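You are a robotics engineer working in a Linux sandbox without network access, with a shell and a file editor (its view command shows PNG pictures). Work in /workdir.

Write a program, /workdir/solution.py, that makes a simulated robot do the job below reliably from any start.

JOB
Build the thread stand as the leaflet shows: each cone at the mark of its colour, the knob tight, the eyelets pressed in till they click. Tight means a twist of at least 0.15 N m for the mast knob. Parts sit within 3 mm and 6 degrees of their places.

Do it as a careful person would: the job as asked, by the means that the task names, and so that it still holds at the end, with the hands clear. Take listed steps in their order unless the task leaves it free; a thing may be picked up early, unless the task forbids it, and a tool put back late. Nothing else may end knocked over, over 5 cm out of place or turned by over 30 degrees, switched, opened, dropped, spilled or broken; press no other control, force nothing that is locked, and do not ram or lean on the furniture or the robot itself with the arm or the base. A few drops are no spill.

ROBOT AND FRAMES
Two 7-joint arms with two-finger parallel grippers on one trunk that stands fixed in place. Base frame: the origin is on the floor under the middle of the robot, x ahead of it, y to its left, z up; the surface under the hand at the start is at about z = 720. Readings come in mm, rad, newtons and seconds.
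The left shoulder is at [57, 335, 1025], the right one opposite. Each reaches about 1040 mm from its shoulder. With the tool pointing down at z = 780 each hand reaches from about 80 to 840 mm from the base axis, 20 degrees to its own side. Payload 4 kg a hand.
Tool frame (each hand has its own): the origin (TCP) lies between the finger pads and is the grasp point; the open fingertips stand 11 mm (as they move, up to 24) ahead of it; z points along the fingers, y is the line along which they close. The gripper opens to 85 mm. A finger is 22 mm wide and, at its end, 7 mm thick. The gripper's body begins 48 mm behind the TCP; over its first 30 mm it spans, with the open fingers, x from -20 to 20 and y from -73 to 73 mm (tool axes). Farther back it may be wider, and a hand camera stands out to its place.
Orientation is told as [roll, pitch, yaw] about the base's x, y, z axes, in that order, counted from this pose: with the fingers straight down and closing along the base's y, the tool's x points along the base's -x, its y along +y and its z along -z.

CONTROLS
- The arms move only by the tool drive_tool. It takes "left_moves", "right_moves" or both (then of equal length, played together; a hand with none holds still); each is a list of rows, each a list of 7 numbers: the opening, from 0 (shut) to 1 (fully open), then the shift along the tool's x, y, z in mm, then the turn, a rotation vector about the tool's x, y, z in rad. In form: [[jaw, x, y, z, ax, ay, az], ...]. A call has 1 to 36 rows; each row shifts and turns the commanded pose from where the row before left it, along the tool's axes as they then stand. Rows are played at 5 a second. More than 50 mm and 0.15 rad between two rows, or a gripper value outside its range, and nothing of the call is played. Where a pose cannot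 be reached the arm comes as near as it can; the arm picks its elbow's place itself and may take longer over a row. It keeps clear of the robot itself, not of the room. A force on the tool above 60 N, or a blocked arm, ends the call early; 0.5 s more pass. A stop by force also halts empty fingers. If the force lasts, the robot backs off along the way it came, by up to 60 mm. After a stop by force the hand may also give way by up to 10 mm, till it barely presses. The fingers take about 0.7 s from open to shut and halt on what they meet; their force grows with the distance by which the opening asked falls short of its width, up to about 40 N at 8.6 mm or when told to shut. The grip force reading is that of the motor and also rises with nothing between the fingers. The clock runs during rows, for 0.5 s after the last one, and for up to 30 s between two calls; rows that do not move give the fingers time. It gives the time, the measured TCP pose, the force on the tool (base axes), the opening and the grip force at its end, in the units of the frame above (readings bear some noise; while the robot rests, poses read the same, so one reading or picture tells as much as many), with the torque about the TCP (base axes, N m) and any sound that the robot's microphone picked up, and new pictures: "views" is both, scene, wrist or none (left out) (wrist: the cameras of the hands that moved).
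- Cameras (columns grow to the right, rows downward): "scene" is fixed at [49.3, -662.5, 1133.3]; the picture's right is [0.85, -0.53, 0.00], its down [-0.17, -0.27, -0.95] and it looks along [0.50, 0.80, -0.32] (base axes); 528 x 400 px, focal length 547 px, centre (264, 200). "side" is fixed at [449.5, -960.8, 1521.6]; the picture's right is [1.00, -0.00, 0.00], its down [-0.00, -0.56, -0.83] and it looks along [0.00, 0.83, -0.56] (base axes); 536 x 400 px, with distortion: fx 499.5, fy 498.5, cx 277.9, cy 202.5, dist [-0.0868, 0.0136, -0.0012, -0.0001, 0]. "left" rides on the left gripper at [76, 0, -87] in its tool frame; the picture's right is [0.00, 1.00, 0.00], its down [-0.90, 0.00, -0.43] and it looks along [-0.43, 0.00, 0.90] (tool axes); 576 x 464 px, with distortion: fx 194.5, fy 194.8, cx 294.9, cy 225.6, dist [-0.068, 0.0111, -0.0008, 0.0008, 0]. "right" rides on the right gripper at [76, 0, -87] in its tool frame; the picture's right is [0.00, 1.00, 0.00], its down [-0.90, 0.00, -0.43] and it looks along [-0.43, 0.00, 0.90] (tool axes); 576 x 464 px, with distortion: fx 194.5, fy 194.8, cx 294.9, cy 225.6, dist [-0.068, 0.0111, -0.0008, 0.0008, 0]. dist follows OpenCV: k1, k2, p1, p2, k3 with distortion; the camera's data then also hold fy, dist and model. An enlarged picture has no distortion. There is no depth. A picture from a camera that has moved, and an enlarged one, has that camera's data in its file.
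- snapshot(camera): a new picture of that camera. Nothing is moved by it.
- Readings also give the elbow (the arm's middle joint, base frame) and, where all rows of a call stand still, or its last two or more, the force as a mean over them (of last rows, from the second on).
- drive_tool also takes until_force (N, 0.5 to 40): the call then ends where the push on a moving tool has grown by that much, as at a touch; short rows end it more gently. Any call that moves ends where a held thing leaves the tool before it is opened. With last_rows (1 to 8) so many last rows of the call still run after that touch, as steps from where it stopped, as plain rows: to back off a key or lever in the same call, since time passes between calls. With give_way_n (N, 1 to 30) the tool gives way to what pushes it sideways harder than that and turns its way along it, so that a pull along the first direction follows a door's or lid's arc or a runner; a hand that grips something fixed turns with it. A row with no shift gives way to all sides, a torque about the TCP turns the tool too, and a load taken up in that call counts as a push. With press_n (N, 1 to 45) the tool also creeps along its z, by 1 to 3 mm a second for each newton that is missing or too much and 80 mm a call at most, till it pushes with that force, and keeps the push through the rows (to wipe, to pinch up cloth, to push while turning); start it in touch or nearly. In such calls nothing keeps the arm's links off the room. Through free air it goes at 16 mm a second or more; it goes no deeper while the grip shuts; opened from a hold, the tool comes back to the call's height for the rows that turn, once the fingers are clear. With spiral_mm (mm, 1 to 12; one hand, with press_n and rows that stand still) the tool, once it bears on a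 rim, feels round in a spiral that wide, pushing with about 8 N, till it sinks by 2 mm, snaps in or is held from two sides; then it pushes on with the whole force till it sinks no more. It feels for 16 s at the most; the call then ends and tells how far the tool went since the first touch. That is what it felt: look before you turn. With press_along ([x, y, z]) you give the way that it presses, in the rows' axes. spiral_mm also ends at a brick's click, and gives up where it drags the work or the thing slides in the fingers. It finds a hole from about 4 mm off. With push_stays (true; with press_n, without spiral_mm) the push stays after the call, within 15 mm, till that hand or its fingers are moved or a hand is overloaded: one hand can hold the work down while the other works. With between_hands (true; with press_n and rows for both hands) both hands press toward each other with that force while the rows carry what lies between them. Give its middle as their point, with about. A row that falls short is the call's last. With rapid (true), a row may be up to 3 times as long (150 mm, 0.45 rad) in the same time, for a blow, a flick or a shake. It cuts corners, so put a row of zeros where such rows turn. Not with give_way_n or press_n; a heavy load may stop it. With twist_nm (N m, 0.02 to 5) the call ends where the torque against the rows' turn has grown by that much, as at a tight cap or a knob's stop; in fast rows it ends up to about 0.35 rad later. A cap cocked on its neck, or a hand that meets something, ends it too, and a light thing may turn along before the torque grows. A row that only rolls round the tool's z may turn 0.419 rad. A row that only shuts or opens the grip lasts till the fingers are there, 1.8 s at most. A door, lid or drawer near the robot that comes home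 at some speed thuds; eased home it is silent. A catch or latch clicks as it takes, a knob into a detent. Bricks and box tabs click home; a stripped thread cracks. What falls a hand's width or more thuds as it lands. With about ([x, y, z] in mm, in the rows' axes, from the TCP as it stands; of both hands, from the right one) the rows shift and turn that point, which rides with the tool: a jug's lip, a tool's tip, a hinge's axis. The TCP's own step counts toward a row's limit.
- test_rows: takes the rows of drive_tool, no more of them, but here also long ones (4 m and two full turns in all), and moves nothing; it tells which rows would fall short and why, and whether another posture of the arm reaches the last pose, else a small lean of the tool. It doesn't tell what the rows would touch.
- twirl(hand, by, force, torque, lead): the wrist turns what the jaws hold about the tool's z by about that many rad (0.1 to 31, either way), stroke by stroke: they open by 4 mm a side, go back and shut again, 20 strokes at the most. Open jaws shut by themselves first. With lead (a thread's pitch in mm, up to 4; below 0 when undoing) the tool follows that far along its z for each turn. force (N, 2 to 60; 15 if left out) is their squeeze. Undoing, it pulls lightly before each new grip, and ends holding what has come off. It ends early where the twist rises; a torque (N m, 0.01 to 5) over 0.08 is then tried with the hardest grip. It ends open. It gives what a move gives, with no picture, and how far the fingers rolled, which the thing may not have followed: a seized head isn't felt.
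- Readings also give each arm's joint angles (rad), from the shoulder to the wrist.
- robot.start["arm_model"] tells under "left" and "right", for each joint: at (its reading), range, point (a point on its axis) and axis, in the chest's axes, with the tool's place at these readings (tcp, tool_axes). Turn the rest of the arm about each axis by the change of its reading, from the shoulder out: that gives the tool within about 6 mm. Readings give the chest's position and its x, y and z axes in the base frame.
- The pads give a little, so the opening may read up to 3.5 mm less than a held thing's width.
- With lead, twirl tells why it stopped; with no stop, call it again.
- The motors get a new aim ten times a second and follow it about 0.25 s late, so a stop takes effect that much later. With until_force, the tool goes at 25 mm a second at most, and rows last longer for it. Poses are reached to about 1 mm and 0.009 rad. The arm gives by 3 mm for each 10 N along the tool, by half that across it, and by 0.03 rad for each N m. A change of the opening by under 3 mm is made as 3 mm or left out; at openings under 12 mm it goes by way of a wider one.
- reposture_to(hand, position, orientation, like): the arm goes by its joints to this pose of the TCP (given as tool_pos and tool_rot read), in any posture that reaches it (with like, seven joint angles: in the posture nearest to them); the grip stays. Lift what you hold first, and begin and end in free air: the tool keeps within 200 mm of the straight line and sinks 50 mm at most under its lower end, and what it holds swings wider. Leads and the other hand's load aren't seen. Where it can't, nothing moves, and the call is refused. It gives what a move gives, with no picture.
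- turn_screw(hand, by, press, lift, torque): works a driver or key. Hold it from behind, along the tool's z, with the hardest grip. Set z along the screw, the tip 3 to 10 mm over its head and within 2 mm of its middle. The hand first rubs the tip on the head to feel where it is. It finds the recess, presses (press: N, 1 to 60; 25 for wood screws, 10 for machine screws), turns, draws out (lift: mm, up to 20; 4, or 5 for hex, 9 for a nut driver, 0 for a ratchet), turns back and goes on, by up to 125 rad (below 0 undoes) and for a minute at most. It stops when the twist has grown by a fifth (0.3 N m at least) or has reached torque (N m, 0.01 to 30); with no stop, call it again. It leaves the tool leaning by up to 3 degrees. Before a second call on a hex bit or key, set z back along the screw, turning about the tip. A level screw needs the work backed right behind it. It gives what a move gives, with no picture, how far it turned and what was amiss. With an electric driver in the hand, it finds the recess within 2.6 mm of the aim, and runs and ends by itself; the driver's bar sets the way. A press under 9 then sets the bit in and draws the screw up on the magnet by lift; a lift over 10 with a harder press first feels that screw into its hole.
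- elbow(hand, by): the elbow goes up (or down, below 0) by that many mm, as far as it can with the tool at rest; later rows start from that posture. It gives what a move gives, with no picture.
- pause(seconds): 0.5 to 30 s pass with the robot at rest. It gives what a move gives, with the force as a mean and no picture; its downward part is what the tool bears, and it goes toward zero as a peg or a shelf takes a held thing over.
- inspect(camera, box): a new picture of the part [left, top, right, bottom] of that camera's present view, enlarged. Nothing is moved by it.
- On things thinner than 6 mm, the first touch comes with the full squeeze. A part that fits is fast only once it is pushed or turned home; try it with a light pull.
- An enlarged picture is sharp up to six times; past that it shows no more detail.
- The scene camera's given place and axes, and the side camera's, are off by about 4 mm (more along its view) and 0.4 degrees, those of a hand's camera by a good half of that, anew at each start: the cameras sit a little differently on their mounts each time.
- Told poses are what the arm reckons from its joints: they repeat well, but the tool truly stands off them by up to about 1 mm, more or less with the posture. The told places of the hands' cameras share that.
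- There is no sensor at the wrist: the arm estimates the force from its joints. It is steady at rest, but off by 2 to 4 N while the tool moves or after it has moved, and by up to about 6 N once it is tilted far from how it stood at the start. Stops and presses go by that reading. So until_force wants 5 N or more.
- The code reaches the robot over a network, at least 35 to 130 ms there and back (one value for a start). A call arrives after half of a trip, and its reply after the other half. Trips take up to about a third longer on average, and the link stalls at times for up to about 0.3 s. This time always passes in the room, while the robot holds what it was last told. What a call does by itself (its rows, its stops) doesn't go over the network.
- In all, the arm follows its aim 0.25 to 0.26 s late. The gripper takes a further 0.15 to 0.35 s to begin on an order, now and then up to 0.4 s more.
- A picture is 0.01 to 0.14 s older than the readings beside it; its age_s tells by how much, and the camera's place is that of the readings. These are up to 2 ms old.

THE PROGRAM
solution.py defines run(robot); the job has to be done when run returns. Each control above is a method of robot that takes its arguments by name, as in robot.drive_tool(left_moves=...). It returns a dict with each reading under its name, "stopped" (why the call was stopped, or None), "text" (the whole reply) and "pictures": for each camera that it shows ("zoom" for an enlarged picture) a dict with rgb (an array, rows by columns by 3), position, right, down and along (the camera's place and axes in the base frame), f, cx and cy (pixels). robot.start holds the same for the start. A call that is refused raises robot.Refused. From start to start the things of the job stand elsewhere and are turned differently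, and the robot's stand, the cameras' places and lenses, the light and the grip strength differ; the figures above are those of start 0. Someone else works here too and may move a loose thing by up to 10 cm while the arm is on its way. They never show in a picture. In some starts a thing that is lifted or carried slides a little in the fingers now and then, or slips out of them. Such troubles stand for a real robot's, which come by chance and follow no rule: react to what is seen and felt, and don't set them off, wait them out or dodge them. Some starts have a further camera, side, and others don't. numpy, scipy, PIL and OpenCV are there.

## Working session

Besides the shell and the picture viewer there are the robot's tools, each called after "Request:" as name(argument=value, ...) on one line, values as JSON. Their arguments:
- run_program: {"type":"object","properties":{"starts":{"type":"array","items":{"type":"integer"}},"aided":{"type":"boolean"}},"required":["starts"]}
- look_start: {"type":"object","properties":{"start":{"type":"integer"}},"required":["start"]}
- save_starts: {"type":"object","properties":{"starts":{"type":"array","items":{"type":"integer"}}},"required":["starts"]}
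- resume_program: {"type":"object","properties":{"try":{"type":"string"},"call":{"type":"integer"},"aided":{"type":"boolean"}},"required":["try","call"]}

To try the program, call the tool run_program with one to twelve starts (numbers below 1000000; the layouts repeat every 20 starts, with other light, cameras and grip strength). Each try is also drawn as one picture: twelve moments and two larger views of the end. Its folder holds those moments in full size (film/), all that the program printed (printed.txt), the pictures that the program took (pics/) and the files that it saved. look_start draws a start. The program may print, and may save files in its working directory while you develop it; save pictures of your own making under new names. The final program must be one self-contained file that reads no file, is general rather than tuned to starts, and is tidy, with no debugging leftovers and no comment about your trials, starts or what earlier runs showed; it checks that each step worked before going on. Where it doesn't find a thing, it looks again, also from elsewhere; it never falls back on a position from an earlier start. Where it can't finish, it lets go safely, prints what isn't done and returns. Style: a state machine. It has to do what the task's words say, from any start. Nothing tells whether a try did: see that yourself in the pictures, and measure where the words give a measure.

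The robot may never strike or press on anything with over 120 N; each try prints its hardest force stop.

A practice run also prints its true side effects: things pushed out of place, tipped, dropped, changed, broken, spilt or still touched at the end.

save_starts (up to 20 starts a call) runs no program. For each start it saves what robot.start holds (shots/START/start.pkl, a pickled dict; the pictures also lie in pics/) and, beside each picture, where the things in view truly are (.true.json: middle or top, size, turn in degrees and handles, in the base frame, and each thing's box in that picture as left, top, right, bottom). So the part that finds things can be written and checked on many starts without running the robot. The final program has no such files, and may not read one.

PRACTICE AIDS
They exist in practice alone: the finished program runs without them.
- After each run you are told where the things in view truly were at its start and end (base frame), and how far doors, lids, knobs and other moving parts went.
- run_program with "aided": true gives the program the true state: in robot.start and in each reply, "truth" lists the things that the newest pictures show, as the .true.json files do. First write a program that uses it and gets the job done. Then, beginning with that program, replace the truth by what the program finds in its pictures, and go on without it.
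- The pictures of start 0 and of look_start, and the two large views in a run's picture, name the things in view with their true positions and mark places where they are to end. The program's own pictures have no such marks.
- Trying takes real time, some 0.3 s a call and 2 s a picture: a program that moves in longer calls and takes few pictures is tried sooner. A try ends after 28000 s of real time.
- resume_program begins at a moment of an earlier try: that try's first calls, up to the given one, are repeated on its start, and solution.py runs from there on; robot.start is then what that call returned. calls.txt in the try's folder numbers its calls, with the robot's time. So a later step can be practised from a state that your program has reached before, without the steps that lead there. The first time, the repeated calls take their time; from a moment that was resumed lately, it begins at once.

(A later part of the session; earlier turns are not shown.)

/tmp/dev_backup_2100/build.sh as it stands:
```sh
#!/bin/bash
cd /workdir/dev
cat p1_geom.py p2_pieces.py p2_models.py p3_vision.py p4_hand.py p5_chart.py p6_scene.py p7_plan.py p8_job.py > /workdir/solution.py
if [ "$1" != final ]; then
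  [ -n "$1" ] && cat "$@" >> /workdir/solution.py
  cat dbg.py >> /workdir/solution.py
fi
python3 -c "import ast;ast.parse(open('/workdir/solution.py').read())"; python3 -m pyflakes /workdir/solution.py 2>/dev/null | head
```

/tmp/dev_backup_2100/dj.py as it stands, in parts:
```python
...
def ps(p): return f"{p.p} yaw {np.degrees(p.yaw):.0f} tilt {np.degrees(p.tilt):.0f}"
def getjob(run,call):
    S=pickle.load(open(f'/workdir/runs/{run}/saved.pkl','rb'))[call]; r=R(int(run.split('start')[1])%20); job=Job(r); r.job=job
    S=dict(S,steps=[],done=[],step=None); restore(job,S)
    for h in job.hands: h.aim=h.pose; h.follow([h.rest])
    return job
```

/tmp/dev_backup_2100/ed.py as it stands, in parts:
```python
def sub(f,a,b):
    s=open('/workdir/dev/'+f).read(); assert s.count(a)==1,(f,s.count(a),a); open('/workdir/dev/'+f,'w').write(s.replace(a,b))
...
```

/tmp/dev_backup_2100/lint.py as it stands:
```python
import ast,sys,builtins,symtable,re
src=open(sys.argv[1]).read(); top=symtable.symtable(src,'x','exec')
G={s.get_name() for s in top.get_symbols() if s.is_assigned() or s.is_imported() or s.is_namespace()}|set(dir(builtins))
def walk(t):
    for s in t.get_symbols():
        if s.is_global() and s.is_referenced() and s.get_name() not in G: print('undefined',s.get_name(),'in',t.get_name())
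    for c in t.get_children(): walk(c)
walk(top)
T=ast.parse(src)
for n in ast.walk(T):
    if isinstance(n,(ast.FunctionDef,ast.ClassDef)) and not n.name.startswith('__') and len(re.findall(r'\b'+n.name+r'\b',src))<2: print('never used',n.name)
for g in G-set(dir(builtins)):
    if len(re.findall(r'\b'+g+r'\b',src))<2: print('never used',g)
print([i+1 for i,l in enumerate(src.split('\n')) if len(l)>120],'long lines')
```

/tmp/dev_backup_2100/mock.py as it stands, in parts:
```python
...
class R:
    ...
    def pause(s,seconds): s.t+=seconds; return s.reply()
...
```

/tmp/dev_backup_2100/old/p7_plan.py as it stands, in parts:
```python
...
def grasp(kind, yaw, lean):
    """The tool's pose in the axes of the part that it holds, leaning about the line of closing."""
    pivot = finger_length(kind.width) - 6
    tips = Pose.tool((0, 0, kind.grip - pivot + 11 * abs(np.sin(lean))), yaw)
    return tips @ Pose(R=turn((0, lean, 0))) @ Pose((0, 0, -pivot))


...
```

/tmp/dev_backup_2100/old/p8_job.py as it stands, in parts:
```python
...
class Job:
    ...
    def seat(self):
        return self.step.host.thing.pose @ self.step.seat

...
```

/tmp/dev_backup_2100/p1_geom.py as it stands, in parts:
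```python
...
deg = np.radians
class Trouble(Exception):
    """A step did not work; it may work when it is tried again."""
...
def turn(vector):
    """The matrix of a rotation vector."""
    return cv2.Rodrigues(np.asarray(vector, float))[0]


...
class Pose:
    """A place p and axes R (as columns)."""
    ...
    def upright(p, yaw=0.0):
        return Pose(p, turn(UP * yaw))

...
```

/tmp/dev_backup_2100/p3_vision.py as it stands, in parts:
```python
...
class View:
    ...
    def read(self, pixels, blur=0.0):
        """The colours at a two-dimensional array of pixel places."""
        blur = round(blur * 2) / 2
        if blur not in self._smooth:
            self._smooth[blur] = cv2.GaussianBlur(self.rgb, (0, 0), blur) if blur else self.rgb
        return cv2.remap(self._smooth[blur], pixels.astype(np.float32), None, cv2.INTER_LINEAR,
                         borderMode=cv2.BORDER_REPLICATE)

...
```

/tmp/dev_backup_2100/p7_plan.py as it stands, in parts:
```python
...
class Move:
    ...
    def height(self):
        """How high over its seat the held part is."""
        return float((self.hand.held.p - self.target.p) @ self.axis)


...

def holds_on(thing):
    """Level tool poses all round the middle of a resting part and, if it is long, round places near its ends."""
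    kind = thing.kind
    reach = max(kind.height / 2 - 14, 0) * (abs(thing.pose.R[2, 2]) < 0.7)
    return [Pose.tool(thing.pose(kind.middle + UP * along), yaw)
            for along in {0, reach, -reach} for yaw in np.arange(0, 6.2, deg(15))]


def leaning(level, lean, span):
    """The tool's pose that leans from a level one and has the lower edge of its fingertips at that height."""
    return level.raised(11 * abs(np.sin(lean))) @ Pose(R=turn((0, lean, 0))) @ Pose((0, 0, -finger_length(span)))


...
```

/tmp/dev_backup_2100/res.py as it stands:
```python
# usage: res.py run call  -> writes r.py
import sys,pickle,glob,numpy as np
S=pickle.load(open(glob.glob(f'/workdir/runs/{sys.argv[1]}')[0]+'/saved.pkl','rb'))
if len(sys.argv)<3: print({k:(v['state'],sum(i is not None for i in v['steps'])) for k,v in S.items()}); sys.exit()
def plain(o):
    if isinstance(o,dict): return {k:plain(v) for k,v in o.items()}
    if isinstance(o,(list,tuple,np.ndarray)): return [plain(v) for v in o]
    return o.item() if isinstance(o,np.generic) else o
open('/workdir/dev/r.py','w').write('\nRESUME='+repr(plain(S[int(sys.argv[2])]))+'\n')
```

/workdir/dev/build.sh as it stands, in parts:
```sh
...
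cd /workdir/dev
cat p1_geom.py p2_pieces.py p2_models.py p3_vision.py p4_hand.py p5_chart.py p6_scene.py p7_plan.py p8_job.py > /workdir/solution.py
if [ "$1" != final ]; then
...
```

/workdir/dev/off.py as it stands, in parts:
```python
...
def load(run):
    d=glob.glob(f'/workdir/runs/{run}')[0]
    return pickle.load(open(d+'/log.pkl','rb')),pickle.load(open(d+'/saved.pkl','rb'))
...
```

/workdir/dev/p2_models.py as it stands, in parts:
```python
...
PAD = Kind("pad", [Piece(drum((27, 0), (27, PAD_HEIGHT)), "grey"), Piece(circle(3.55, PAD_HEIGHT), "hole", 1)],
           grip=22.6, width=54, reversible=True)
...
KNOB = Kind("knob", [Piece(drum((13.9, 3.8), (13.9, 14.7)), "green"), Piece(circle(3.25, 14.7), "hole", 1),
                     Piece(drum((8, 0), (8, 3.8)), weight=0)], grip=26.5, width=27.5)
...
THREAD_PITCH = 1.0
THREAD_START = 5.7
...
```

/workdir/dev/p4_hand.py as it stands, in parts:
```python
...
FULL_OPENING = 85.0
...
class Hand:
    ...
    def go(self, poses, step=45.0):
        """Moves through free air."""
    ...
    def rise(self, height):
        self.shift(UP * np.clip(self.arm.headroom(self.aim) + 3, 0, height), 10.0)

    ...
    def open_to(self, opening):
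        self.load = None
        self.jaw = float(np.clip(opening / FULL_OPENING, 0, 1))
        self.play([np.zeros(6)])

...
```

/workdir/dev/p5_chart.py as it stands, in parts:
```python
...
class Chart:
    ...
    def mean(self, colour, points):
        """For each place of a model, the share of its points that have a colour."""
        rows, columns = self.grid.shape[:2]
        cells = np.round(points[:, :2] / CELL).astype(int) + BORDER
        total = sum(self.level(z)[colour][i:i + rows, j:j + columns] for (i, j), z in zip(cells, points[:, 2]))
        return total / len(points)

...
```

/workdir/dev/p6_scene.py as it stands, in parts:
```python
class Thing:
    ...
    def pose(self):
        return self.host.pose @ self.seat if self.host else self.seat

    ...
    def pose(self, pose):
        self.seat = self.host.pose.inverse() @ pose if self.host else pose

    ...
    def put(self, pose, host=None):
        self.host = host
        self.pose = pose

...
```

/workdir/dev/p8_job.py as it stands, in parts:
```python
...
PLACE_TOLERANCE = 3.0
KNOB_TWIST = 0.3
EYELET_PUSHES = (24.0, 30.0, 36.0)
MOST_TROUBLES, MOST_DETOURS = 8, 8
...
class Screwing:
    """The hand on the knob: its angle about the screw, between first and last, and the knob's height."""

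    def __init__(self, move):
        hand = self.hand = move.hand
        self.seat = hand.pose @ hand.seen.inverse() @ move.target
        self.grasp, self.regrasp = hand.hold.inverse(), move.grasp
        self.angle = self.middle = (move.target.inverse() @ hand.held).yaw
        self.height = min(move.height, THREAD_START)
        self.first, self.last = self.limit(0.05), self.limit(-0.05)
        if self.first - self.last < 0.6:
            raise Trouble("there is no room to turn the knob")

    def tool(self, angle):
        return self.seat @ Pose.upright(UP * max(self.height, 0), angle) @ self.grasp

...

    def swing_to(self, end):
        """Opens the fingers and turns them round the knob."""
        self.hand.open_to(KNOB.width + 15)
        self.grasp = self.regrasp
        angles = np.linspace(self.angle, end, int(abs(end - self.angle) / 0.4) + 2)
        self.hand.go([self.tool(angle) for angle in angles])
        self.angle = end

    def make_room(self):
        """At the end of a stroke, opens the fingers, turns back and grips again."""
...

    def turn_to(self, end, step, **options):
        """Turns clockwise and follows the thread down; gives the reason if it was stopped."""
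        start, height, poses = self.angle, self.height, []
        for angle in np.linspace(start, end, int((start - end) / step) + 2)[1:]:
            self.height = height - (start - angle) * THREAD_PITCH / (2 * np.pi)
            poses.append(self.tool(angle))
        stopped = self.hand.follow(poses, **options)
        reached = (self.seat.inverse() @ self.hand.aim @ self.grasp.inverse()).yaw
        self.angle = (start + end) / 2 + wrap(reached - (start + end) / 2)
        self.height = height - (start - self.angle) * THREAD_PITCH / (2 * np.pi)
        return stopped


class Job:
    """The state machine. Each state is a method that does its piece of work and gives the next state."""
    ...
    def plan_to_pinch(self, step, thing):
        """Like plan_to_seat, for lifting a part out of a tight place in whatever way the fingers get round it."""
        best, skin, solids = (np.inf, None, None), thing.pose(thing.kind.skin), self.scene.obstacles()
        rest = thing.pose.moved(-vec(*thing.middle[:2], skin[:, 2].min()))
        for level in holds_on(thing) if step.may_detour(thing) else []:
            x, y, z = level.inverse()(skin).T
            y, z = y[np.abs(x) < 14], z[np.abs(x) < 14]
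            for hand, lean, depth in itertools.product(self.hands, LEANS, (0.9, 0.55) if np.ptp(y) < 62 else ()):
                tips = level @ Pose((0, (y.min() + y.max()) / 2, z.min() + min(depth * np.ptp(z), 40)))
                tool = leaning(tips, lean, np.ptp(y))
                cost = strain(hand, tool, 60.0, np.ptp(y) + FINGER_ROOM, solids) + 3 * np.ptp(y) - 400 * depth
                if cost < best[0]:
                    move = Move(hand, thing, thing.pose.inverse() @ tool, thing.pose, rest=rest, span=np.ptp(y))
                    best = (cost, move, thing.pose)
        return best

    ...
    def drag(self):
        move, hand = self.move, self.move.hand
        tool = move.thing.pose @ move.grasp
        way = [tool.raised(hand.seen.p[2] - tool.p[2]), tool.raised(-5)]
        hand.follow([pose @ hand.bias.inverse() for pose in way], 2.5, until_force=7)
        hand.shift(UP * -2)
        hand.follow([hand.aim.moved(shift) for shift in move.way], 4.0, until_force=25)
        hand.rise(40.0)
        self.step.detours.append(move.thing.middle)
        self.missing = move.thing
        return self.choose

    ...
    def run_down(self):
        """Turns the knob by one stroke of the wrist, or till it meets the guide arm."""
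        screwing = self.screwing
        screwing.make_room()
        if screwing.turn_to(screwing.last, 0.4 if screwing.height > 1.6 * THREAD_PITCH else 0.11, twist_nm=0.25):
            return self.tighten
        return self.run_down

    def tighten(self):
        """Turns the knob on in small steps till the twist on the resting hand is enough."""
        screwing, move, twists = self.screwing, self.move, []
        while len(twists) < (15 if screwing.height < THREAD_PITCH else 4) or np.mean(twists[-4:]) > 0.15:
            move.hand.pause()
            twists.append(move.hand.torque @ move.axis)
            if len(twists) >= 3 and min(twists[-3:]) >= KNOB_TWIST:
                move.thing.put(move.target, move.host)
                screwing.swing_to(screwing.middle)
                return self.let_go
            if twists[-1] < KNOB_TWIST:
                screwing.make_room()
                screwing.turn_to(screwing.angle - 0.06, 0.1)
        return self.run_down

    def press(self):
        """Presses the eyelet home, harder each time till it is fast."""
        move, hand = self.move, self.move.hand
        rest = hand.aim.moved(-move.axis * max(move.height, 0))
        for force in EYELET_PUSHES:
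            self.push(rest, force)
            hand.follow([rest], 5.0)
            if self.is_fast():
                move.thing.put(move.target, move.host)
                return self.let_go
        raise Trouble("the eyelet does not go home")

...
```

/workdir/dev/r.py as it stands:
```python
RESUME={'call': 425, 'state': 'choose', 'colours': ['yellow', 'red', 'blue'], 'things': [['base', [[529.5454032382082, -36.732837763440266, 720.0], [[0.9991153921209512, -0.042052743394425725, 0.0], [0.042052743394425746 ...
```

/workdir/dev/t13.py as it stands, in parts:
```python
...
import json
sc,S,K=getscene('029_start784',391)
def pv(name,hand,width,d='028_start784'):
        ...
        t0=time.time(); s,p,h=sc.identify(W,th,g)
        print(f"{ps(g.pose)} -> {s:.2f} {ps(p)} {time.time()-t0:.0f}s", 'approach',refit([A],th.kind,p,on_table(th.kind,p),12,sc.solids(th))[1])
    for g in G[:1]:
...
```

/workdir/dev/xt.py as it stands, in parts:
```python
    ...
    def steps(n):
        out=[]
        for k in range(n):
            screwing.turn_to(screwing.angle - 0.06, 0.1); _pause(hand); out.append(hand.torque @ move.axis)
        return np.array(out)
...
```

```bash
cd /workdir/dev; cat ed.py; python3 - <<'E'
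exec(open('/workdir/dev/ed.py').read())
import re
s=open('p8_job.py').read()
def rep(a,b):
    global s
    assert s.count(a)==1,(s.count(a),a); s=s.replace(a,b)
rep('KNOB_TWIST = 0.3\n','KNOB_TWIST = 0.26\n')
rep('''    """The hand on the knob: its angle about the screw, between first and last, and the knob's height."""
''','''    """The hand on the knob: its angle about the screw, between first and last, and the knob's height.

    tare is what the twist last read with the fingers open.
    """
''')
rep('''        self.height = min(move.height, THREAD_START)
''','''        self.height, self.tare = min(move.height, THREAD_START), 0.0
''')
a=s.index('    def swing_to(self, end):'); b=s.index('    def turn_to(self, end, step')
s=s[:a]+'''    def twist(self):
        self.hand.pause()
        return float(self.hand.torque @ self.seat.R[:, 2])

    def release(self):
        self.hand.open_to(KNOB.width + 15)
        self.grasp = self.regrasp

    def swing_to(self, end):
        """Turns the open fingers round the knob."""
        angles = np.linspace(self.angle, end, int(abs(end - self.angle) / 0.4) + 2)
        self.hand.go([self.tool(angle) for angle in angles])
        self.angle = end

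    def take_hold(self, room):
        """Has the fingers shut on the knob, with room to turn it by an angle."""
        if self.height < -2.5 * THREAD_PITCH:
            raise Trouble("the knob does not get tight")
        if self.angle - self.last < room:
            self.release()
            self.swing_to(self.first)
        if self.hand.jaw * FULL_OPENING > KNOB.width:
            self.hand.open_to(KNOB.width - 12)
            if not -5 < self.hand.opening - KNOB.width < 4:
                raise Trouble("the knob is not in the fingers")

'''+s[b:]
rep('''        screwing.make_room()
        if screwing.turn_to(screwing.last''','''        screwing.take_hold(0.07)
        if screwing.turn_to(screwing.last''')
a=s.index('    def tighten(self):'); b=s.index('    def press(self):')
s=s[:a]+'''    def tighten(self):
        """Turns the knob on in small steps. The true twist is what the reading loses when the fingers open."""
        screwing = self.screwing
        screwing.take_hold(0.5)
        twists = [screwing.twist()]
        for _ in range(min(int((screwing.angle - screwing.last) / 0.06), 14 if screwing.height < THREAD_PITCH else 6)):
            screwing.turn_to(screwing.angle - 0.06, 0.1)
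            twists.append(screwing.twist())
            if np.mean(twists[-2:]) - screwing.tare > KNOB_TWIST + 0.06:
                break
        screwing.release()
        screwing.tare = screwing.twist()
        if twists[-1] - screwing.tare < KNOB_TWIST:
            return self.tighten if twists[-1] - screwing.tare > 0.12 else self.run_down
        self.move.thing.put(self.move.target, self.move.host)
        screwing.swing_to(screwing.middle)
        return self.let_go

'''+s[b:]
rep('''        hand.rise(40.0)
        self.step.detours.append(move.thing.middle)
''','''        hand.rise(40.0)
        hand.balks.append(tool)
        self.step.detours.append(move.thing.middle)
''')
open('p8_job.py','w').write(s)
s=open('p7_plan.py').read()
a=s.index('def holds_on(thing):'); b=s.index('def leaning(')
s=s[:a]+'''def holds_on(thing):
    """Level tool poses all round the middle of a resting part, and round the ends of its longest piece if that lies."""
    corners = max((piece.corners for piece in thing.kind.model), key=lambda corners: np.ptp(corners, axis=0).max())
    size, middle, places = np.ptp(corners, axis=0), (corners.min(0) + corners.max(0)) / 2, [thing.kind.middle]
    along = np.eye(3)[size.argmax()]
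    if thing.kind is not PAD and size.max() > 30 and abs(thing.pose.R[2] @ along) < 0.7:
        places += [middle + along * side * (size.max() / 2 - 14) for side in (1, -1)]
    return [Pose.tool(thing.pose(place), yaw) for place in places for yaw in np.arange(0, 6.2, deg(15))]


'''+s[b:]
s=s.replace("if thing.kind is not PAD and size.max() > 30 and abs(","if size.max() > 30 and abs(")
open('p7_plan.py','w').write(s)
E
cat t11.py; cat mock.py | head -120
```

```text
def sub(f,a,b):
    s=open('/workdir/dev/'+f).read(); assert s.count(a)==1,(f,s.count(a),a); open('/workdir/dev/'+f,'w').write(s.replace(a,b))
def between(f,a,b,new):
    s=open('/workdir/dev/'+f).read(); assert s.count(a)==1,(f,s.count(a),a); i=s.index(a); j=s.index(b,i); open('/workdir/dev/'+f,'w').write(s[:i]+new+s[j:])
# plan from a logged state: t11.py run call [pose.pkl]
exec(open('/workdir/dev/dj.py').read())
def replay(run,call,pose=None):
    job=getjob(run,call); S=pickle.load(open(f'/workdir/runs/{run}/saved.pkl','rb'))[call]; sc=job.scene
    for s,i,d in zip(job.steps,S['steps'],S['done']): s.thing=None if i is None else sc.things[i]; s.done=d
    if pose: sc.things[S['missing']].put(pose)
    job.missing=None; state=job.choose; out=[]
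    try:
        for _ in range(200):
            if state==job.approach:
                m=job.move; print(m.thing.kind.name,m.hand.name,'span',round(m.span),ps(m.thing.pose@m.grasp),'->',ps(m.target@m.grasp),'T%.0f'%np.degrees(m.target.tilt))
                if m.host and m.thing.pose.tilt<.1 and all(t.pose.tilt<.1 for t in sc.things): break
            if state==job.drag:
                m=job.move; d=m.target.p-m.thing.pose.p; state=state(); job.missing=None; m.thing.put(m.thing.pose.moved(d))
            else: state=state(); job.missing=None
    except Trouble as e: print('TROUBLE',e)
    return job
if __name__=='__main__': replay(sys.argv[1],int(sys.argv[2]),Pose(*pickle.load(open(sys.argv[3],'rb'))) if sys.argv[3:] else None)
# kinematic mock: flow, planner and routes on the true layouts
import sys,pickle,glob,json,time
exec(open('/workdir/solution.py').read())
src=open('/workdir/dev/tools.py').read()
exec(src[src.index('def truths'):src.index('def bgr')]); exec(src[src.index('def basepose'):src.index('def ortho')]); exec(src[src.index('GUIDE_ARM='):])
np.set_printoptions(suppress=True,linewidth=200,precision=1)
MOUNT=Pose([75.6,0,-86.4],np.array([[0,1,0],[-.9028,0,-.43],[-.43,0,.9028]]).T)
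class R:
    class Refused(Exception): pass
    def __init__(s,n):
        s.start=pickle.load(open(f'/workdir/shots/{n}/start.pkl','rb')); s.t=0; s.calls=0; s.pics=0; s.job=None; s.minslack=99
        s.P={h:Pose(s.start[h+'_tool_pos'],Rotation.from_euler('xyz',s.start[h+'_tool_rot']).as_matrix()@TOOL_DOWN) for h in SIDE}; s.w={h:85. for h in SIDE}
    def reply(s,stopped=None):
        s.calls+=1; r=dict(stopped=stopped,text='',time_s=s.t)
        for h in SIDE:
            r[h+'_tool_pos']=s.P[h].p; r[h+'_tool_rot']=Rotation.from_matrix(s.P[h].R@TOOL_DOWN).as_euler('xyz'); r[h+'_width']=s.w[h]; r[h+'_force']=[0,0,40]; r[h+'_ft_torque']=[0,0,.4]
        return r
    def drive_tool(s,left_moves=None,right_moves=None,**o):
        h='left' if left_moves else 'right'; rows=left_moves or right_moves; assert len(rows)<=36
        if o.get('until_force')==9: return s.reply('force')
        for r in rows:
            r=np.array(r); pure=np.abs(r[[1,2,4,5]]).max()<1e-5
            assert np.linalg.norm(r[1:4])<=50 and np.linalg.norm(r[4:])<=(.419 if pure else .15),r
            s.P[h]=s.P[h]@Pose(r[1:4],turn(r[4:])); s.t+=.2
            if s.job: s.minslack=min(s.minslack,[x for x in s.job.hands if x.name==h][0].arm.slack(s.P[h]))
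        m=s.job and s.job.move; w=rows[-1][0]*85
        s.w[h]=max(w,m.span) if m and m.hand.name==h else w; s.t+=.5
        return s.reply('twist' if 'twist_nm' in o and s.job.screwing.height<0 else None)
    def pause(s,seconds): s.t+=seconds; return s.reply()
    def reposture_to(s,hand,position,orientation,like): s.P[hand]=Pose(position,Rotation.from_euler('xyz',orientation).as_matrix()@TOOL_DOWN); s.t+=3; return s.reply()
    def pic(s,h):
        c=s.P[h]@MOUNT; s.pics+=1; s.t+=.5
        return dict(rgb=np.zeros((464,576,3),np.uint8),position=c.p,right=c.R[:,0],down=c.R[:,1],along=c.R[:,2],f=194,cx=290,cy=228)
    def snapshot(s,camera): return dict(pictures={camera:s.pic(camera)})
    def inspect(s,camera,box): return dict(pictures={'zoom':s.pic(camera)})
def fit(views,model,pose,*a,**k): return pose,1.
def setup(job,n):
    sc=job.scene; b=basepose(n); sc.base=sc.add(base_kind(THREADS),b); T=truths(n); job.uncalibrated=[]
    sc.add(LEAFLET,Pose(b.p+(105,0,0))); sc.room=Thing(ROOM,Pose((b.p[0]+10,0,720)))
    lm,um=[[truepose(t) for t in T if t['name']==k][0] for k in('lower mast','threaded mast')]; y=np.arctan2(*(um.p-lm.p)[1::-1])
    sc.rack=sc.add(RACK,Pose.upright(vec(*lm.p[:2],720)-111.5*heading(y),y))
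    for k,p in RACK_PLACES: sc.add(k,sc.rack.pose@Pose(p),sc.rack)
    for t in T:
        k=KINDS.get(t['name'])
        if k and k not in(EYELET,LOWER_MAST,UPPER_MAST):
            p=truepose(t); p.p[2]=720; sc.add(k,p)
    job.set_bounds(); job.steps=leaflet_steps(sc.base,THREADS,GUIDE_ARM); return job.choose
def main(n,hook=None,verbose=False):
    r=R(n); job=Job(r); r.job=job; job.find_base=lambda: setup(job,n); out=[]; t0=time.time(); worst=[0,'']
    hook and hook(job,r,out)
    ap=job.approach; at=job.after_trouble
    def approach():
        m=job.move; l=[round(np.degrees(np.pi-(p@m.grasp).tilt)) for p in(m.thing.pose,m.target)]
        out.append(m.thing.kind.name[:3]+m.hand.name[0].upper()+(f'{l}' if any(l) else '')+('' if m.host else 'T')); return ap()
    def after(t): out.append(f'!{t}!'); return at(t)
    job.approach=approach; job.after_trouble=after
    for name in 'choose carry approach review'.split():
        def w(f,name=name):
            def g():
                t=time.time()
                try: return f()
                finally:
                    if time.time()-t>worst[0]: worst[:]=round(time.time()-t,1),name
            return g
        setattr(job,name,w(getattr(job,name)))
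    job.run(); print(n,' '.join(out),f'sim {r.t:.0f} calls {r.calls} pics {r.pics} slack {r.minslack:.0f} cpu {time.time()-t0:.0f}',worst,flush=True)
if __name__=='__main__':
    for n in sys.argv[1:]: main(int(n))
```

```bash
cd /workdir/dev; sed -i "s/r\[h+'_ft_torque'\]=\[0,0,.4\]/r[h+'_ft_torque']=[0,0,.4*(s.w[h]<35)]/" mock.py; ./build.sh final; cat dj.py; cat > /tmp/t14.py <<'E'
exec(open('/workdir/dev/t11.py').read().split("if __name__")[0])
run,call='029_start784',391
for dx,dy,dz in ((0,0,0),(1.5,3,0),(3,-4,1)):
    job=getjob(run,call); S=pickle.load(open(f'/workdir/runs/{run}/saved.pkl','rb'))[call]; sc=job.scene
    for s,i,d in zip(job.steps,S['steps'],S['done']): s.thing=None if i is None else sc.things[i]; s.done=d
    th=[t for t in sc.things if t.kind.name=='guide arm'][0]
    y=Pose.upright((0,0,0),deg(-2.2)).R
    th.put(Pose((499.61+dx,-2+dy,740.32+dz),turn(deg(np.array([-1,-18,0.])))@y)); step=job.steps[12]
    for pl in (job.plan_to_seat,job.plan_to_table,job.plan_to_pinch,job.plan_to_drag):
        t0=time.time(); c,m,st=pl(step,th)
        print(pl.__name__,round(c),) if m else print(pl.__name__,None,end=' ')
        if m: print('   ',m.hand.name,m.span,ps(st@m.grasp),m.grasp.p,end=' ')
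        print(f'{time.time()-t0:.0f}s')
E
python3 /tmp/t14.py; python3 mock.py 3 4
```

```text
# a logged state in the mock: getjob(run, call)
import sys
exec(open('/workdir/dev/mock.py').read().split("if __name__")[0])
_d=open('/workdir/dev/dbg.py').read()
exec(_d[_d.index('def kinds_by_name'):_d.index('def pr(')]); exec(_d[_d.index('def restore'):_d.index('RESUME=globals')])
def ps(p): return f"{p.p} yaw {np.degrees(p.yaw):.0f} tilt {np.degrees(p.tilt):.0f}"
def getjob(run,call):
    S=pickle.load(open(f'/workdir/runs/{run}/saved.pkl','rb'))[call]; r=R(int(run.split('start')[1])%20); job=Job(r); r.job=job
    S=dict(S,steps=[],done=[],step=None); restore(job,S)
    for h in job.hands: h.aim=h.pose; h.follow([h.rest])
    return job
plan_to_seat 492
    left 24 [483.8  -1.2 765.6] yaw 178 tilt 138 [-7.2  0.  28.9] 0s
plan_to_table None 2s
plan_to_pinch -126
    left 30.847736555410677 [444.  -78.  746.9] yaw -105 tilt 180 [-48.1 -78.2  22.2] 1s
plan_to_drag -135
    left 0 [449.8  78.  759.4] yaw 105 tilt 180 [-44.3  77.8  34.9] 2s
plan_to_seat None 0s
plan_to_table None 2s
plan_to_pinch -122
    left 30.847736555410677 [445.5 -75.  746.9] yaw 75 tilt 180 [-48.1 -78.2  22.2] 1s
plan_to_drag -150
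    left 0 [451.3  81.  759.4] yaw 105 tilt 180 [-44.3  77.8  34.9] 2s
plan_to_seat None 0s
plan_to_table None 1s
plan_to_pinch -92
    left 25.318718383384066 [445.9 -81.9 746.7] yaw -90 tilt 180 [-49.6 -78.1  21.3] 1s
plan_to_drag -146
    right 0 [452.8  74.  760.4] yaw -60 tilt 180 [-44.3  77.8  34.9] 2s
The thread stand is built.
3 padL padL[16, 16] padL[16, 16] conR conR conL yelL redL bluL lowR couR thrR guiR knoR[0, 2] eyeL[0, 4] eyeR[0, 4] eyeL[0, 4] sim 689 calls 381 pics 102 slack 8 cpu 13 [2.4, 'choose']
The thread stand is built.
4 padR padL padL conR conR conR[16, 16] yelL redL bluL lowR couR thrR guiR knoR[0, 2] eyeR[0, 4] eyeR[0, 4] eyeR[0, 4] sim 697 calls 383 pics 102 slack 23 cpu 10 [1.9, 'choose']
```

```bash
cd /workdir/dev; python3 - <<'E'
exec(open('/workdir/dev/ed.py').read())
sub('p8_job.py','solids) + 3 * np.ptp(y) - 400 * depth','solids) + 9 * np.ptp(y) - 400 * depth')
E
./build.sh final; python3 /tmp/t14.py | grep -A1 pinch; python3 res.py 029_start784 391; python3 - <<'E'
import re
s=open('/workdir/dev/r.py').read(); exec(s)
R=RESUME; i=[k for k,t in enumerate(R['things']) if t[0]=='guide arm'][0]
R['things'][i][1][0]=[470.,-10.,720.]; R['missing']=i; R['step']=12; R['state']='search'; R['call']=448
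for h in R['hands'].values(): h['aim']=None; h['jaw']=0.5
open('/workdir/dev/r.py','w').write('\nRESUME='+repr(R)+'\n')
print(R['things'][i])
E
cat > xp.py <<'E'

_seat=Job.plan_to_seat
Job.plan_to_seat=lambda self,step,thing: (np.inf,None,None) if thing.kind.name=='guide arm' and thing.pose.tilt>.1 else _seat(self,step,thing)
E
./build.sh r.py xp.py; sed -n 446,449p ../runs/028_start784/calls.txt
```

```text
plan_to_pinch 26
    left 25.318718383384066 [442.9 -77.9 745.7] yaw -90 tilt 180 [-49.6 -78.1  21.3] 1s
--
plan_to_pinch 55
    left 25.318718383384066 [444.4 -74.9 745.7] yaw -90 tilt 180 [-49.6 -78.1  21.3] 1s
--
plan_to_pinch 60
    left 25.318718383384066 [445.9 -81.9 746.7] yaw -90 tilt 180 [-49.6 -78.1  21.3] 1s
['guide arm', [[470.0, -10.0, 720.0], [[0.9803617739247822, 0.19720748522065315, 0.0], [-0.19720748522065315, 0.9803617739247822, 0.0], [0.0, 0.0, 1.0]]], None]
446 735.2 s drive_tool
447 737.0 s reposture_to
448 740.4 s drive_tool
449 741.5 s pause
```

Request:
resume_program(try="028_start784", call=447, aided=true)

```text
start 784: the program ran to its end; ended at 1453 s after 350 calls; force stops 0; side effects: none; picture: runs/032_start784/film.png
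truly, at the start (base frame, mm): thread stand base middle [540.0, -36.0, 762.0], turned -88.0 degrees; rubber pad middle [420.0, 179.0, 724.0], turned 3.0 degrees; cone holder middle [764.0, -309.0, 740.0], turned -96.0 degrees; blue thread cone middle [502.0, 215.0, 774.0], turned -97.0 degrees; rubber pad middle [280.0, 9.0, 724.0], turned 109.0 degrees; cone holder middle [438.0, -358.0, 740.0], turned -24.0 degrees; red thread cone middle [582.0, 232.0, 774.0], turned -90.0 degrees; rubber pad middle [313.0, 226.0, 724.0], turned -119.0 degrees; cone holder middle [315.0, -168.0, 740.0], turned -152.0 degrees; yellow thread cone middle [581.0, 151.0, 774.0], turned -85.0 degrees; lower mast middle [495.0, -235.0, 787.0], turned -77.0 degrees; mast coupler middle [442.0, -434.0, 752.0], turned 176.0 degrees; threaded mast middle [540.0, -225.0, 798.0], turned -77.0 degrees; guide arm middle [390.0, 16.0, 730.0], turned -101.0 degrees; mast knob middle [568.0, -329.0, 727.0], turned -41.0 degrees; thread eyelet middle [386.0, -260.0, 752.0], turned -77.0 degrees
truly, at the end (base frame, mm): thread stand base middle [540.0, -36.0, 762.0], turned -88.0 degrees; rubber pad middle [530.0, -37.0, 738.0], turned -24.0 degrees; cone holder middle [526.0, 41.0, 763.0], turned 155.0 degrees; blue thread cone middle [526.0, 41.0, 797.0], turned -115.0 degrees; rubber pad middle [532.0, -114.0, 738.0], turned 80.0 degrees; cone holder middle [532.0, -114.0, 763.0], turned 8.0 degrees; red thread cone middle [529.0, -37.0, 797.0], turned -103.0 degrees; rubber pad middle [526.0, 41.0, 738.0], turned -133.0 degrees; cone holder middle [529.0, -36.0, 763.0], turned -149.0 degrees; yellow thread cone middle [532.0, -115.0, 797.0], turned -128.0 degrees; lower mast middle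 [583.0, -34.0, 794.0], turned 92.0 degrees; mast coupler middle [582.0, -34.0, 856.0], turned -178.0 degrees; threaded mast middle [579.0, -34.0, 929.0], turned -88.0 degrees; guide arm middle [549.0, -33.0, 977.0], turned -90.0 degrees; mast knob middle [576.0, -33.0, 995.0], turned -50.0 degrees; thread eyelet middle [522.0, -111.0, 977.0], turned 60.0 degrees
The thread stand is built.
2424s real [] 0
```

```bash
cd /workdir; grep -v "  fit\|settle\|  spot" runs/032_start784/log.txt | cut -c1-190 | head -120
```

```text
[450 737s] wake 
[450 737s] search:guide arm 
[497 896s]   cpu 212
[497 896s] choose:guide arm 
[497 896s] approach:guide arm left [442.99 -77.62 745.71] yaw -90.0 tilt 180.0 -> [442.99 -77.62 745.71] yaw -90.0 tilt 180.0
[504 945s] grip:guide arm 
[509 951s]   TRUE guide arm [466.0, 0.0, 741.0] tilt 17 yaw -90.0 [720.0, 762.0]
[511 954s]   TRUE guide arm [466.0, 0.0, 825.0] tilt 17 yaw -90.0 [804.0, 845.0]
[511 956s] set_down:guide arm 
[512 957s] carry:guide arm w 25.6 F [ 0.5 -1.  -1.1] hold [76.23 56.6   5.23]
[513 957s]   TRUE guide arm [317.0, -72.0, 763.0] tilt 14 yaw -180.0 [743.0, 783.0]
[513 963s] line_up:guide arm 
[515 964s] insert:guide arm w 25.6 F [ 0.3 -0.5  0.6] hold [77.22 54.93  7.74]
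[516 964s]   TRUE guide arm [316.0, -73.0, 743.0] tilt 14 yaw 180.0 [720.0, 765.0]
[518 969s] let_go:guide arm w 25.6 F [ 1.3 -0.7  4.7] hold [77.22 54.93  7.74] inseat [ 0.21  0.38 -0.07] yaw 0.2 tilt 0.1
[519 969s]   TRUE guide arm [317.0, -76.0, 730.0] tilt 0 yaw 180.0 [720.0, 740.0]
[525 986s] choose:guide arm local [ 316.19 -104.02  740.15] yaw -92.1 tilt 17.6
[525 986s] search:guide arm 
[543 1021s]   cpu 42
[543 1021s] choose:guide arm local [ 317.01 -102.01  720.  ] yaw -90.3 tilt 0.0
[543 1021s] approach:guide arm right [ 317.01 -102.01  746.  ] yaw -90.3 tilt 180.0 -> [583.73 -33.39 993.8 ] yaw 2.1 tilt 179.8
[548 1047s] grip:guide arm 
[555 1055s]   TRUE guide arm [317.0, -75.0, 815.0] tilt 0 yaw 179.0 [805.0, 825.0]
[555 1058s] carry:guide arm w 24.0 F [ 0.6 -1.1 -1.4] hold [-0.57  0.   25.42]
[556 1058s]   TRUE guide arm [558.0, -74.0, 1015.0] tilt 4 yaw -88.0 [1001.0, 1028.0]
[556 1064s] line_up:guide arm 
[560 1066s]   TRUE guide arm [556.0, -35.0, 1021.0] tilt 0 yaw -89.0 [1011.0, 1032.0]
[563 1068s] insert:guide arm w 24.0 F [ 0.  -0.8 -0.9] hold [-0.84 -0.12 28.2 ]
[564 1068s]   TRUE guide arm [558.0, -35.0, 1011.0] tilt 0 yaw -89.0 [1000.0, 1021.0]
[566 1070s]   TRUE guide arm [555.0, -35.0, 1011.0] tilt 0 yaw -89.0 [1001.0, 1022.0]
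[569 1074s] lower:guide arm w 24.0 F [ 0.5 -0.9 -1.1] hold [-0.84 -0.12 28.2 ] inseat [ 0.2  -0.35 34.28] yaw 0.1 tilt 0.2
[570 1074s]   TRUE guide arm [557.0, -35.0, 978.0] tilt 0 yaw -89.0 [967.0, 988.0]
[571 1080s] fasten:guide arm w 24.0 F [-0.7 -0.6  3.7] hold [-0.84 -0.12 28.2 ] inseat [0.55 0.24 0.08] yaw 0.0 tilt 0.2
[571 1080s] let_go:guide arm w 24.0 F [-0.7 -0.6  3.7] hold [-0.84 -0.12 28.2 ] inseat [0.55 0.24 0.08] yaw 0.0 tilt 0.2
[572 1080s]   TRUE threaded mast [579.0, -35.0, 929.0] tilt 3 yaw -88.0 [858.0, 1000.0]
[572 1080s]   TRUE guide arm [550.0, -36.0, 976.0] tilt 4 yaw -88.0 [964.0, 989.0]
[573 1082s] check:guide arm 
[575 1084s] choose:guide arm local [ -5.77   0.13 110.  ] yaw 0.8 tilt 3.6
[575 1084s] approach:knob right [ 568.48 -328.64  746.5 ] yaw -90.0 tilt 180.0 -> [ 576.14  -34.47 1014.26] yaw -57.8 tilt 178.0
[580 1092s] grip:knob 
[587 1101s]   TRUE mast knob [568.0, -329.0, 811.0] tilt 1 yaw -42.0 [803.0, 819.0]
[587 1103s] carry:knob w 28.0 F [-0.2  0.4 -0.3] hold [-0.33  0.   25.87]
[588 1103s]   TRUE mast knob [578.0, -34.0, 1018.0] tilt 1 yaw -10.0 [1010.0, 1026.0]
[588 1110s] line_up:knob 
[591 1111s] insert:knob w 28.0 F [ 0.7 -1.   0.8] hold [-0.33 -0.08 26.02]
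[592 1111s]   TRUE mast knob [577.0, -34.0, 1009.0] tilt 1 yaw -10.0 [1001.0, 1017.0]
[595 1116s] lower:knob w 28.0 F [-0.6 -1.9  0.3] hold [-0.33 -0.08 26.02] inseat [ 0.05  0.08 14.12] yaw -0.1 tilt 0.2
[596 1116s]   TRUE mast knob [576.0, -34.0, 1001.0] tilt 2 yaw -10.0 [993.0, 1009.0]
[597 1119s] fasten:knob w 27.5 F [ 0.1 -1.1  3.2] hold [-0.33 -0.08 26.02] inseat [ 0.95 -0.1   5.49] yaw -0.1 tilt 0.3
[597 1119s] run_down:knob angle -0.00 in 1.15..-4.40 h 5.49 T [ 0.62 -0.3  -0.03] F [ 0.1 -1.1  3.2] j7 1.267
[598 1119s]   TRUE guide arm [551.0, -33.0, 976.0] tilt 4 yaw -92.0 [963.0, 989.0]
[598 1127s] run_down:knob angle -4.40 in 1.15..-4.40 h 4.79 T [ 0.41 -0.01 -0.04] F [-1.1  0.1  2.4] j7 -2.805
[602 1141s] run_down:knob angle -4.40 in 1.15..-4.40 h 3.91 T [ 0.35 -0.07 -0.03] F [-0.1 -0.3  0.9] j7 -2.386
[606 1150s]   TRUE mast knob [578.0, -34.0, 999.0] tilt 2 yaw -172.0 [991.0, 1007.0]
[606 1155s] run_down:knob angle -4.40 in 1.15..-4.40 h 3.03 T [ 0.51 -0.15  0.02] F [-1.2 -1.6  2.1] j7 -2.382
[610 1171s] run_down:knob angle -4.40 in 1.15..-4.40 h 2.14 T [ 0.55 -0.1   0.05] F [-0.4 -1.3  1.6] j7 -2.379
[614 1185s] run_down:knob angle -4.40 in 1.15..-4.40 h 1.26 T [ 0.49 -0.05  0.  ] F [ 0.1 -0.7 -1.5] j7 -2.377
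[619 1201s]   TRUE mast knob [578.0, -34.0, 996.0] tilt 2 yaw -38.0 [988.0, 1005.0]
[619 1205s] run_down:knob angle -4.40 in 1.15..-4.40 h 0.38 T [ 0.3  -0.26  0.06] F [-1.7  0.1 -0.2] j7 -2.779
[624 1224s]   TRUE guide arm [552.0, -29.0, 978.0] tilt 2 yaw -101.0 [966.0, 989.0]
[624 1228s] run_down:knob angle -4.40 in 1.15..-4.40 h -0.51 T [ 0.15 -0.32  0.07] F [-1.   0.3  0.5] j7 -2.793
[628 1238s]   STOP stopped in row 11 (right hand): the torque grew by the amount asked; the commanded pose is now the measured on F [0.0, -0.2, -0.4] at [578.0, -34.2, 1012.6]
[628 1240s] tighten:knob angle 0.07 in 1.15..-4.40 h -0.68 T [ 0.42 -0.14  0.08] F [ 0.  -0.2 -0.4] j7 1.333
[629 1242s]   F [-0.2 -0.3 -0.4] T [ 0.39 -0.18  0.07] h -1.2 w 27.5
[631 1243s]   F [ 1.8 -0.6 -2.7] T [ 0.33 -0.24  0.16] h -1.0 w 27.5
[633 1245s]   F [ 1.  -0.7 -2.9] T [ 0.37 -0.3   0.13] h -0.5 w 27.5
[635 1247s]   F [ 1.9 -0.4 -3. ] T [ 0.45 -0.26  0.26] h -0.1 w 27.5
[637 1249s]   F [ 2.  -0.8 -1.6] T [ 0.33 -0.17  0.29] h -0.1 w 27.5
[639 1251s]   F [ 2.3 -1.4 -1.4] T [ 0.33 -0.25  0.23] h -0.2 w 27.5
[641 1253s]   F [ 1.9 -0.6 -2.2] T [ 0.59 -0.32  0.33] h -0.0 w 27.5
[642 1253s]   TRUE guide arm [551.0, -26.0, 978.0] tilt 2 yaw -107.0 [966.0, 990.0]
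[643 1254s]   F [ 1.7 -0.9 -1.2] T [ 0.37 -0.16  0.36] h -0.1 w 27.5
[645 1257s]   F [-1.9 -0.8  0. ] T [ 0.43 -0.37  0.05] h 0.5 w 42.4
[646 1258s] let_go:knob w 41.9 F [-1.1 -0.3  0. ] hold [-0.33 -0.08 26.02] inseat [-0.72 -0.38 -0.36] yaw -0.4 tilt 0.2
[648 1260s] check:knob 
[651 1261s] choose:knob local [-0.28  0.12 20.49] yaw -0.0 tilt 0.7
[651 1261s] approach:eyelet right [ 386.03 -259.91  778.5 ] yaw -151.9 tilt 180.0 -> [ 521.96 -110.15 1003.1 ] yaw -15.1 tilt 177.7
[656 1272s] grip:eyelet 
[663 1279s]   TRUE thread eyelet [385.0, -260.0, 837.0] tilt 1 yaw -77.0 [827.0, 847.0]
[663 1281s] carry:eyelet w 15.7 F [-0.2  0.  -0.5] hold [ 0.45  0.   35.87]
[664 1281s]   TRUE thread eyelet [518.0, -115.0, 1031.0] tilt 3 yaw 56.0 [1021.0, 1041.0]
[665 1289s]   TRUE thread eyelet [521.0, -110.0, 1002.0] tilt 3 yaw 60.0 [992.0, 1012.0]
[665 1290s] line_up:eyelet 
[668 1292s] insert:eyelet w 15.7 F [0.2 0.1 0.1] hold [ 0.43 -0.03 35.54]
[669 1292s]   TRUE thread eyelet [522.0, -111.0, 988.0] tilt 3 yaw 60.0 [978.0, 998.0]
[674 1298s] lower:eyelet w 15.7 F [-1.   0.1  1.5] hold [ 0.43 -0.03 35.54] inseat [-0.17 -0.44 12.45] yaw -0.1 tilt 0.3
[675 1298s]   TRUE mast knob [575.0, -33.0, 995.0] tilt 3 yaw -51.0 [987.0, 1004.0]
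[675 1298s]   TRUE thread eyelet [521.0, -111.0, 978.0] tilt 3 yaw 60.0 [968.0, 988.0]
[677 1301s] fasten:eyelet w 15.7 F [-0.6 -0.2  1.6] hold [ 0.43 -0.03 35.54] inseat [0.01 0.44 1.15] yaw 0.4 tilt 0.6
[677 1301s] press:eyelet 
[678 1301s]   TRUE mast knob [575.0, -38.0, 995.0] tilt 4 yaw -51.0 [987.0, 1004.0]
[678 1301s]   TRUE thread eyelet [521.0, -114.0, 972.0] tilt 3 yaw 60.0 [962.0, 982.0]
[679 1304s]   F [-5.4 -6.7 15.7] T [ 0.19 -0.16  0.  ] h -4.7 w 15.7
[681 1306s]   F [-7.5 -9.5 20.9] T [ 0.18 -0.06 -0.06] h -6.0 w 15.7
[682 1306s]   TRUE guide arm [549.0, -39.0, 976.0] tilt 5 yaw -91.0 [958.0, 994.0]
[682 1306s]   TRUE thread eyelet [521.0, -116.0, 970.0] tilt 3 yaw 60.0 [960.0, 980.0]
[683 1308s]   F [ -8.1 -10.8  23.3] T [ 0.04 -0.1  -0.03] h -7.0 w 15.7
[685 1310s]   F [-1.1 -0.8 -0.1] T [ 0.47 -0.13 -0.09] h -0.6 w 15.7
[687 1310s]   TRUE threaded mast [579.0, -34.0, 932.0] tilt 3 yaw -88.0 [861.0, 1003.0]
[687 1310s]   TRUE guide arm [550.0, -33.0, 980.0] tilt 3 yaw -91.0 [967.0, 994.0]
[687 1310s]   TRUE thread eyelet [522.0, -111.0, 981.0] tilt 3 yaw 60.0 [971.0, 991.0]
[688 1313s]   F [-0.8 -0.5 -2.8] T [ 0.29 -0.2  -0.03] h 5.2 w 15.7
[690 1315s] let_go:eyelet w 15.7 F [-1.4 -1.   0.3] hold [ 0.43 -0.03 35.54] inseat [-0.41  0.45 -0.11] yaw 0.2 tilt 0.6
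[692 1317s] check:eyelet 
[695 1318s] choose:eyelet local [-53.83 -78.05   0.79] yaw -0.0 tilt 0.1
[695 1318s] approach:eyelet right [ 420.12 -252.01  778.5 ] yaw -151.9 tilt 180.0 -> [ 522.23  -32.53 1001.9 ] yaw -15.2 tilt 177.7
[700 1330s] grip:eyelet 
[707 1339s] carry:eyelet w 15.2 F [ 0.5  0.2 -1.3] hold [ 0.23  0.   35.62]
[709 1348s] line_up:eyelet 
[712 1350s] insert:eyelet w 15.2 F [-1.2 -0.1  0.1] hold [ 0.25 -0.09 35.91]
[720 1358s] lower:eyelet w 15.2 F [-1.5 -0.1  1.1] hold [ 0.25 -0.09 35.91] inseat [ 0.39  0.41 12.66] yaw -0.4 tilt 0.3
[723 1361s] fasten:eyelet w 15.2 F [-1.2 -0.2  1. ] hold [ 0.25 -0.09 35.91] inseat [0.34 0.03 1.01] yaw -0.4 tilt 0.2
[723 1361s] press:eyelet 
[724 1361s]   TRUE threaded mast [578.0, -32.0, 928.0] tilt 4 yaw -88.0 [857.0, 1000.0]
[724 1361s]   TRUE guide arm [548.0, -31.0, 976.0] tilt 4 yaw -91.0 [961.0, 990.0]
[724 1361s]   TRUE mast knob [573.0, -31.0, 995.0] tilt 4 yaw -51.0 [986.0, 1004.0]
[724 1361s]   TRUE thread eyelet [519.0, -109.0, 975.0] tilt 4 yaw 60.0 [965.0, 986.0]
[725 1364s]   F [-5.5 -0.3 17.4] T [ 0.2  -0.21 -0.03] h -1.5 w 15.2
[727 1366s]   F [-7.3 -0.8 22.3] T [ 0.24 -0.21 -0.03] h -2.3 w 15.2
[729 1368s]   F [-0.6 -0.4  1.1] T [ 0.33 -0.22 -0.04] h -0.0 w 15.2
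```

```bash
cd /workdir/dev; ./build.sh final; python3 lint.py; cat p1_geom.py; grep -n "#" ../solution.py | grep -v "^[0-9]*:# ---" ; grep -n "make_room\|open(\|pickle\|truth" ../solution.py; (python3 mock.py 0 1 2 5 6 7 8 9 10 > /tmp/m1.txt & python3 mock.py 11 12 13 14 15 16 17 18 19 > /tmp/m2.txt; wait); grep -c built /tmp/m1.txt /tmp/m2.txt; grep '!' /tmp/m1.txt /tmp/m2.txt; cp ../solution.py old/final_033.py
```

```text
"""Builds the thread stand: pads, holders, cones, masts, guide arm, knob and eyelets.

Lengths are in mm, angles in rad, forces in N; places are in the robot's base frame
unless a name says otherwise.
"""
import functools
import heapq
import itertools

import cv2
import numpy as np
from scipy import ndimage
from scipy.spatial import ConvexHull, KDTree
from scipy.spatial.transform import Rotation

TABLE = 720.0
UP = np.array([0.0, 0.0, 1.0])
TOOL_DOWN = np.diag([-1.0, 1.0, -1.0])
SIDE = {"left": 1, "right": -1}
deg = np.radians


class Trouble(Exception):
    """A step did not work; it may work when it is tried again."""


class Dropped(Trouble):
    """The part has left the fingers."""


# ---------------------------------------------------------------- poses

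def turn(vector):
    """The matrix of a rotation vector."""
    return cv2.Rodrigues(np.asarray(vector, float))[0]


def turn_vector(matrix):
    return Rotation.from_matrix(matrix).as_rotvec()


def wrap(angle, period=2 * np.pi):
    return (angle + period / 2) % period - period / 2


def vec(x, y, z=0.0):
    return np.array([x, y, z], float)


def heading(angle):
    return vec(np.cos(angle), np.sin(angle))


class Pose:
    """A place p and axes R (as columns)."""

    def __init__(self, p=(0, 0, 0), R=None):
        self.p = np.array(p, float)
        self.R = np.eye(3) if R is None else np.array(R, float)

    @staticmethod
    def upright(p, yaw=0.0):
        return Pose(p, turn(UP * yaw))

    @staticmethod
    def tool(p, yaw):
        """A tool that points straight down."""
        return Pose(p, turn(UP * yaw) @ TOOL_DOWN)

    def __call__(self, points):
        return np.asarray(points, float) @ self.R.T + self.p

    def __matmul__(self, other):
        return Pose(self(other.p), self.R @ other.R)

    def inverse(self):
        return Pose(-self.R.T @ self.p, self.R.T)

    def moved(self, shift):
        return Pose(self.p + shift, self.R)

    def raised(self, height):
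        return self.moved(UP * height)

    def nudged(self, change):
        """Shifted by change[:3] and turned by change[3:], both in the outer axes."""
        return Pose(self.p + change[:3], turn(change[3:]) @ self.R)

    def distance(self, other):
        """How far apart two poses are, a turn counting as it moves a point 100 mm away."""
        return float(np.linalg.norm(self.p - other.p) + 100 * np.linalg.norm(turn_vector(self.R.T @ other.R)))

    @property
    def yaw(self):
        return float(np.arctan2(-self.R[0, 1], self.R[1, 1]))

    @property
    def tilt(self):
        """How far the z axis is from pointing up."""
        return float(np.arccos(np.clip(self.R[2, 2], -1, 1)))

105:# The way in which red, green and blue change at the edge of a patch of each colour.
305:# The guide arm in the base's axes, as its weight makes the mast lean.
308:# The rack, about the foot of its first eyelet; x runs along it to the masts.
322:# The leaflet on its prop, about the middle of its foot.
330:# The table with the wall behind it, about a point on its middle line.
1185:# How far aside a part is offered at each try, in the direction that the camera judges worst.
1319:        # The wrist keeps off the trunk and the other arm, and can straighten on its way up.
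1328:    # Points under a solid have passed it on their way down.
1377:    # A stop is a place, the wrist's winding and the tool's lean.
1459:    # Until the knob is tight, the guide arm sags on the mast.
1543:        # Why the job was given up, and the states that then end it, each taking over if the one before fails.
1571:    # -- getting to know the table
1649:    # -- fetching one part
1755:            # The hand may get only a part of the way; the next drag goes on from there.
1820:        # The fingers centre and square the part; along them it stays where it was.
1834:            # From straight above, the guide arm would hide the mast.
1872:        # A pad is let go just over the plate, where the palm is still clear of the spindle.
1984:        # A steep lean may leave the arm in a posture that does not reach the stand.
2017:    # -- when something is amiss
2086:            # A part that is not needed yet is sought again when its turn comes.
2127:        # Right under where it was last known, it may lie in a way that the chart does not show.
2132:    # -- the end
2162:    # -- looking
2186:        # The hand stays over the part of the table that was surveyed.
2238:    # -- moving
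/tmp/m1.txt:9
/tmp/m2.txt:9
Traceback (most recent call last):
  File "/workdir/dev/lint.py", line 2, in <module>
    src=open(sys.argv[1]).read(); top=symtable.symtable(src,'x','exec')
             ~~~~~~~~^^^
IndexError: list index out of range
```

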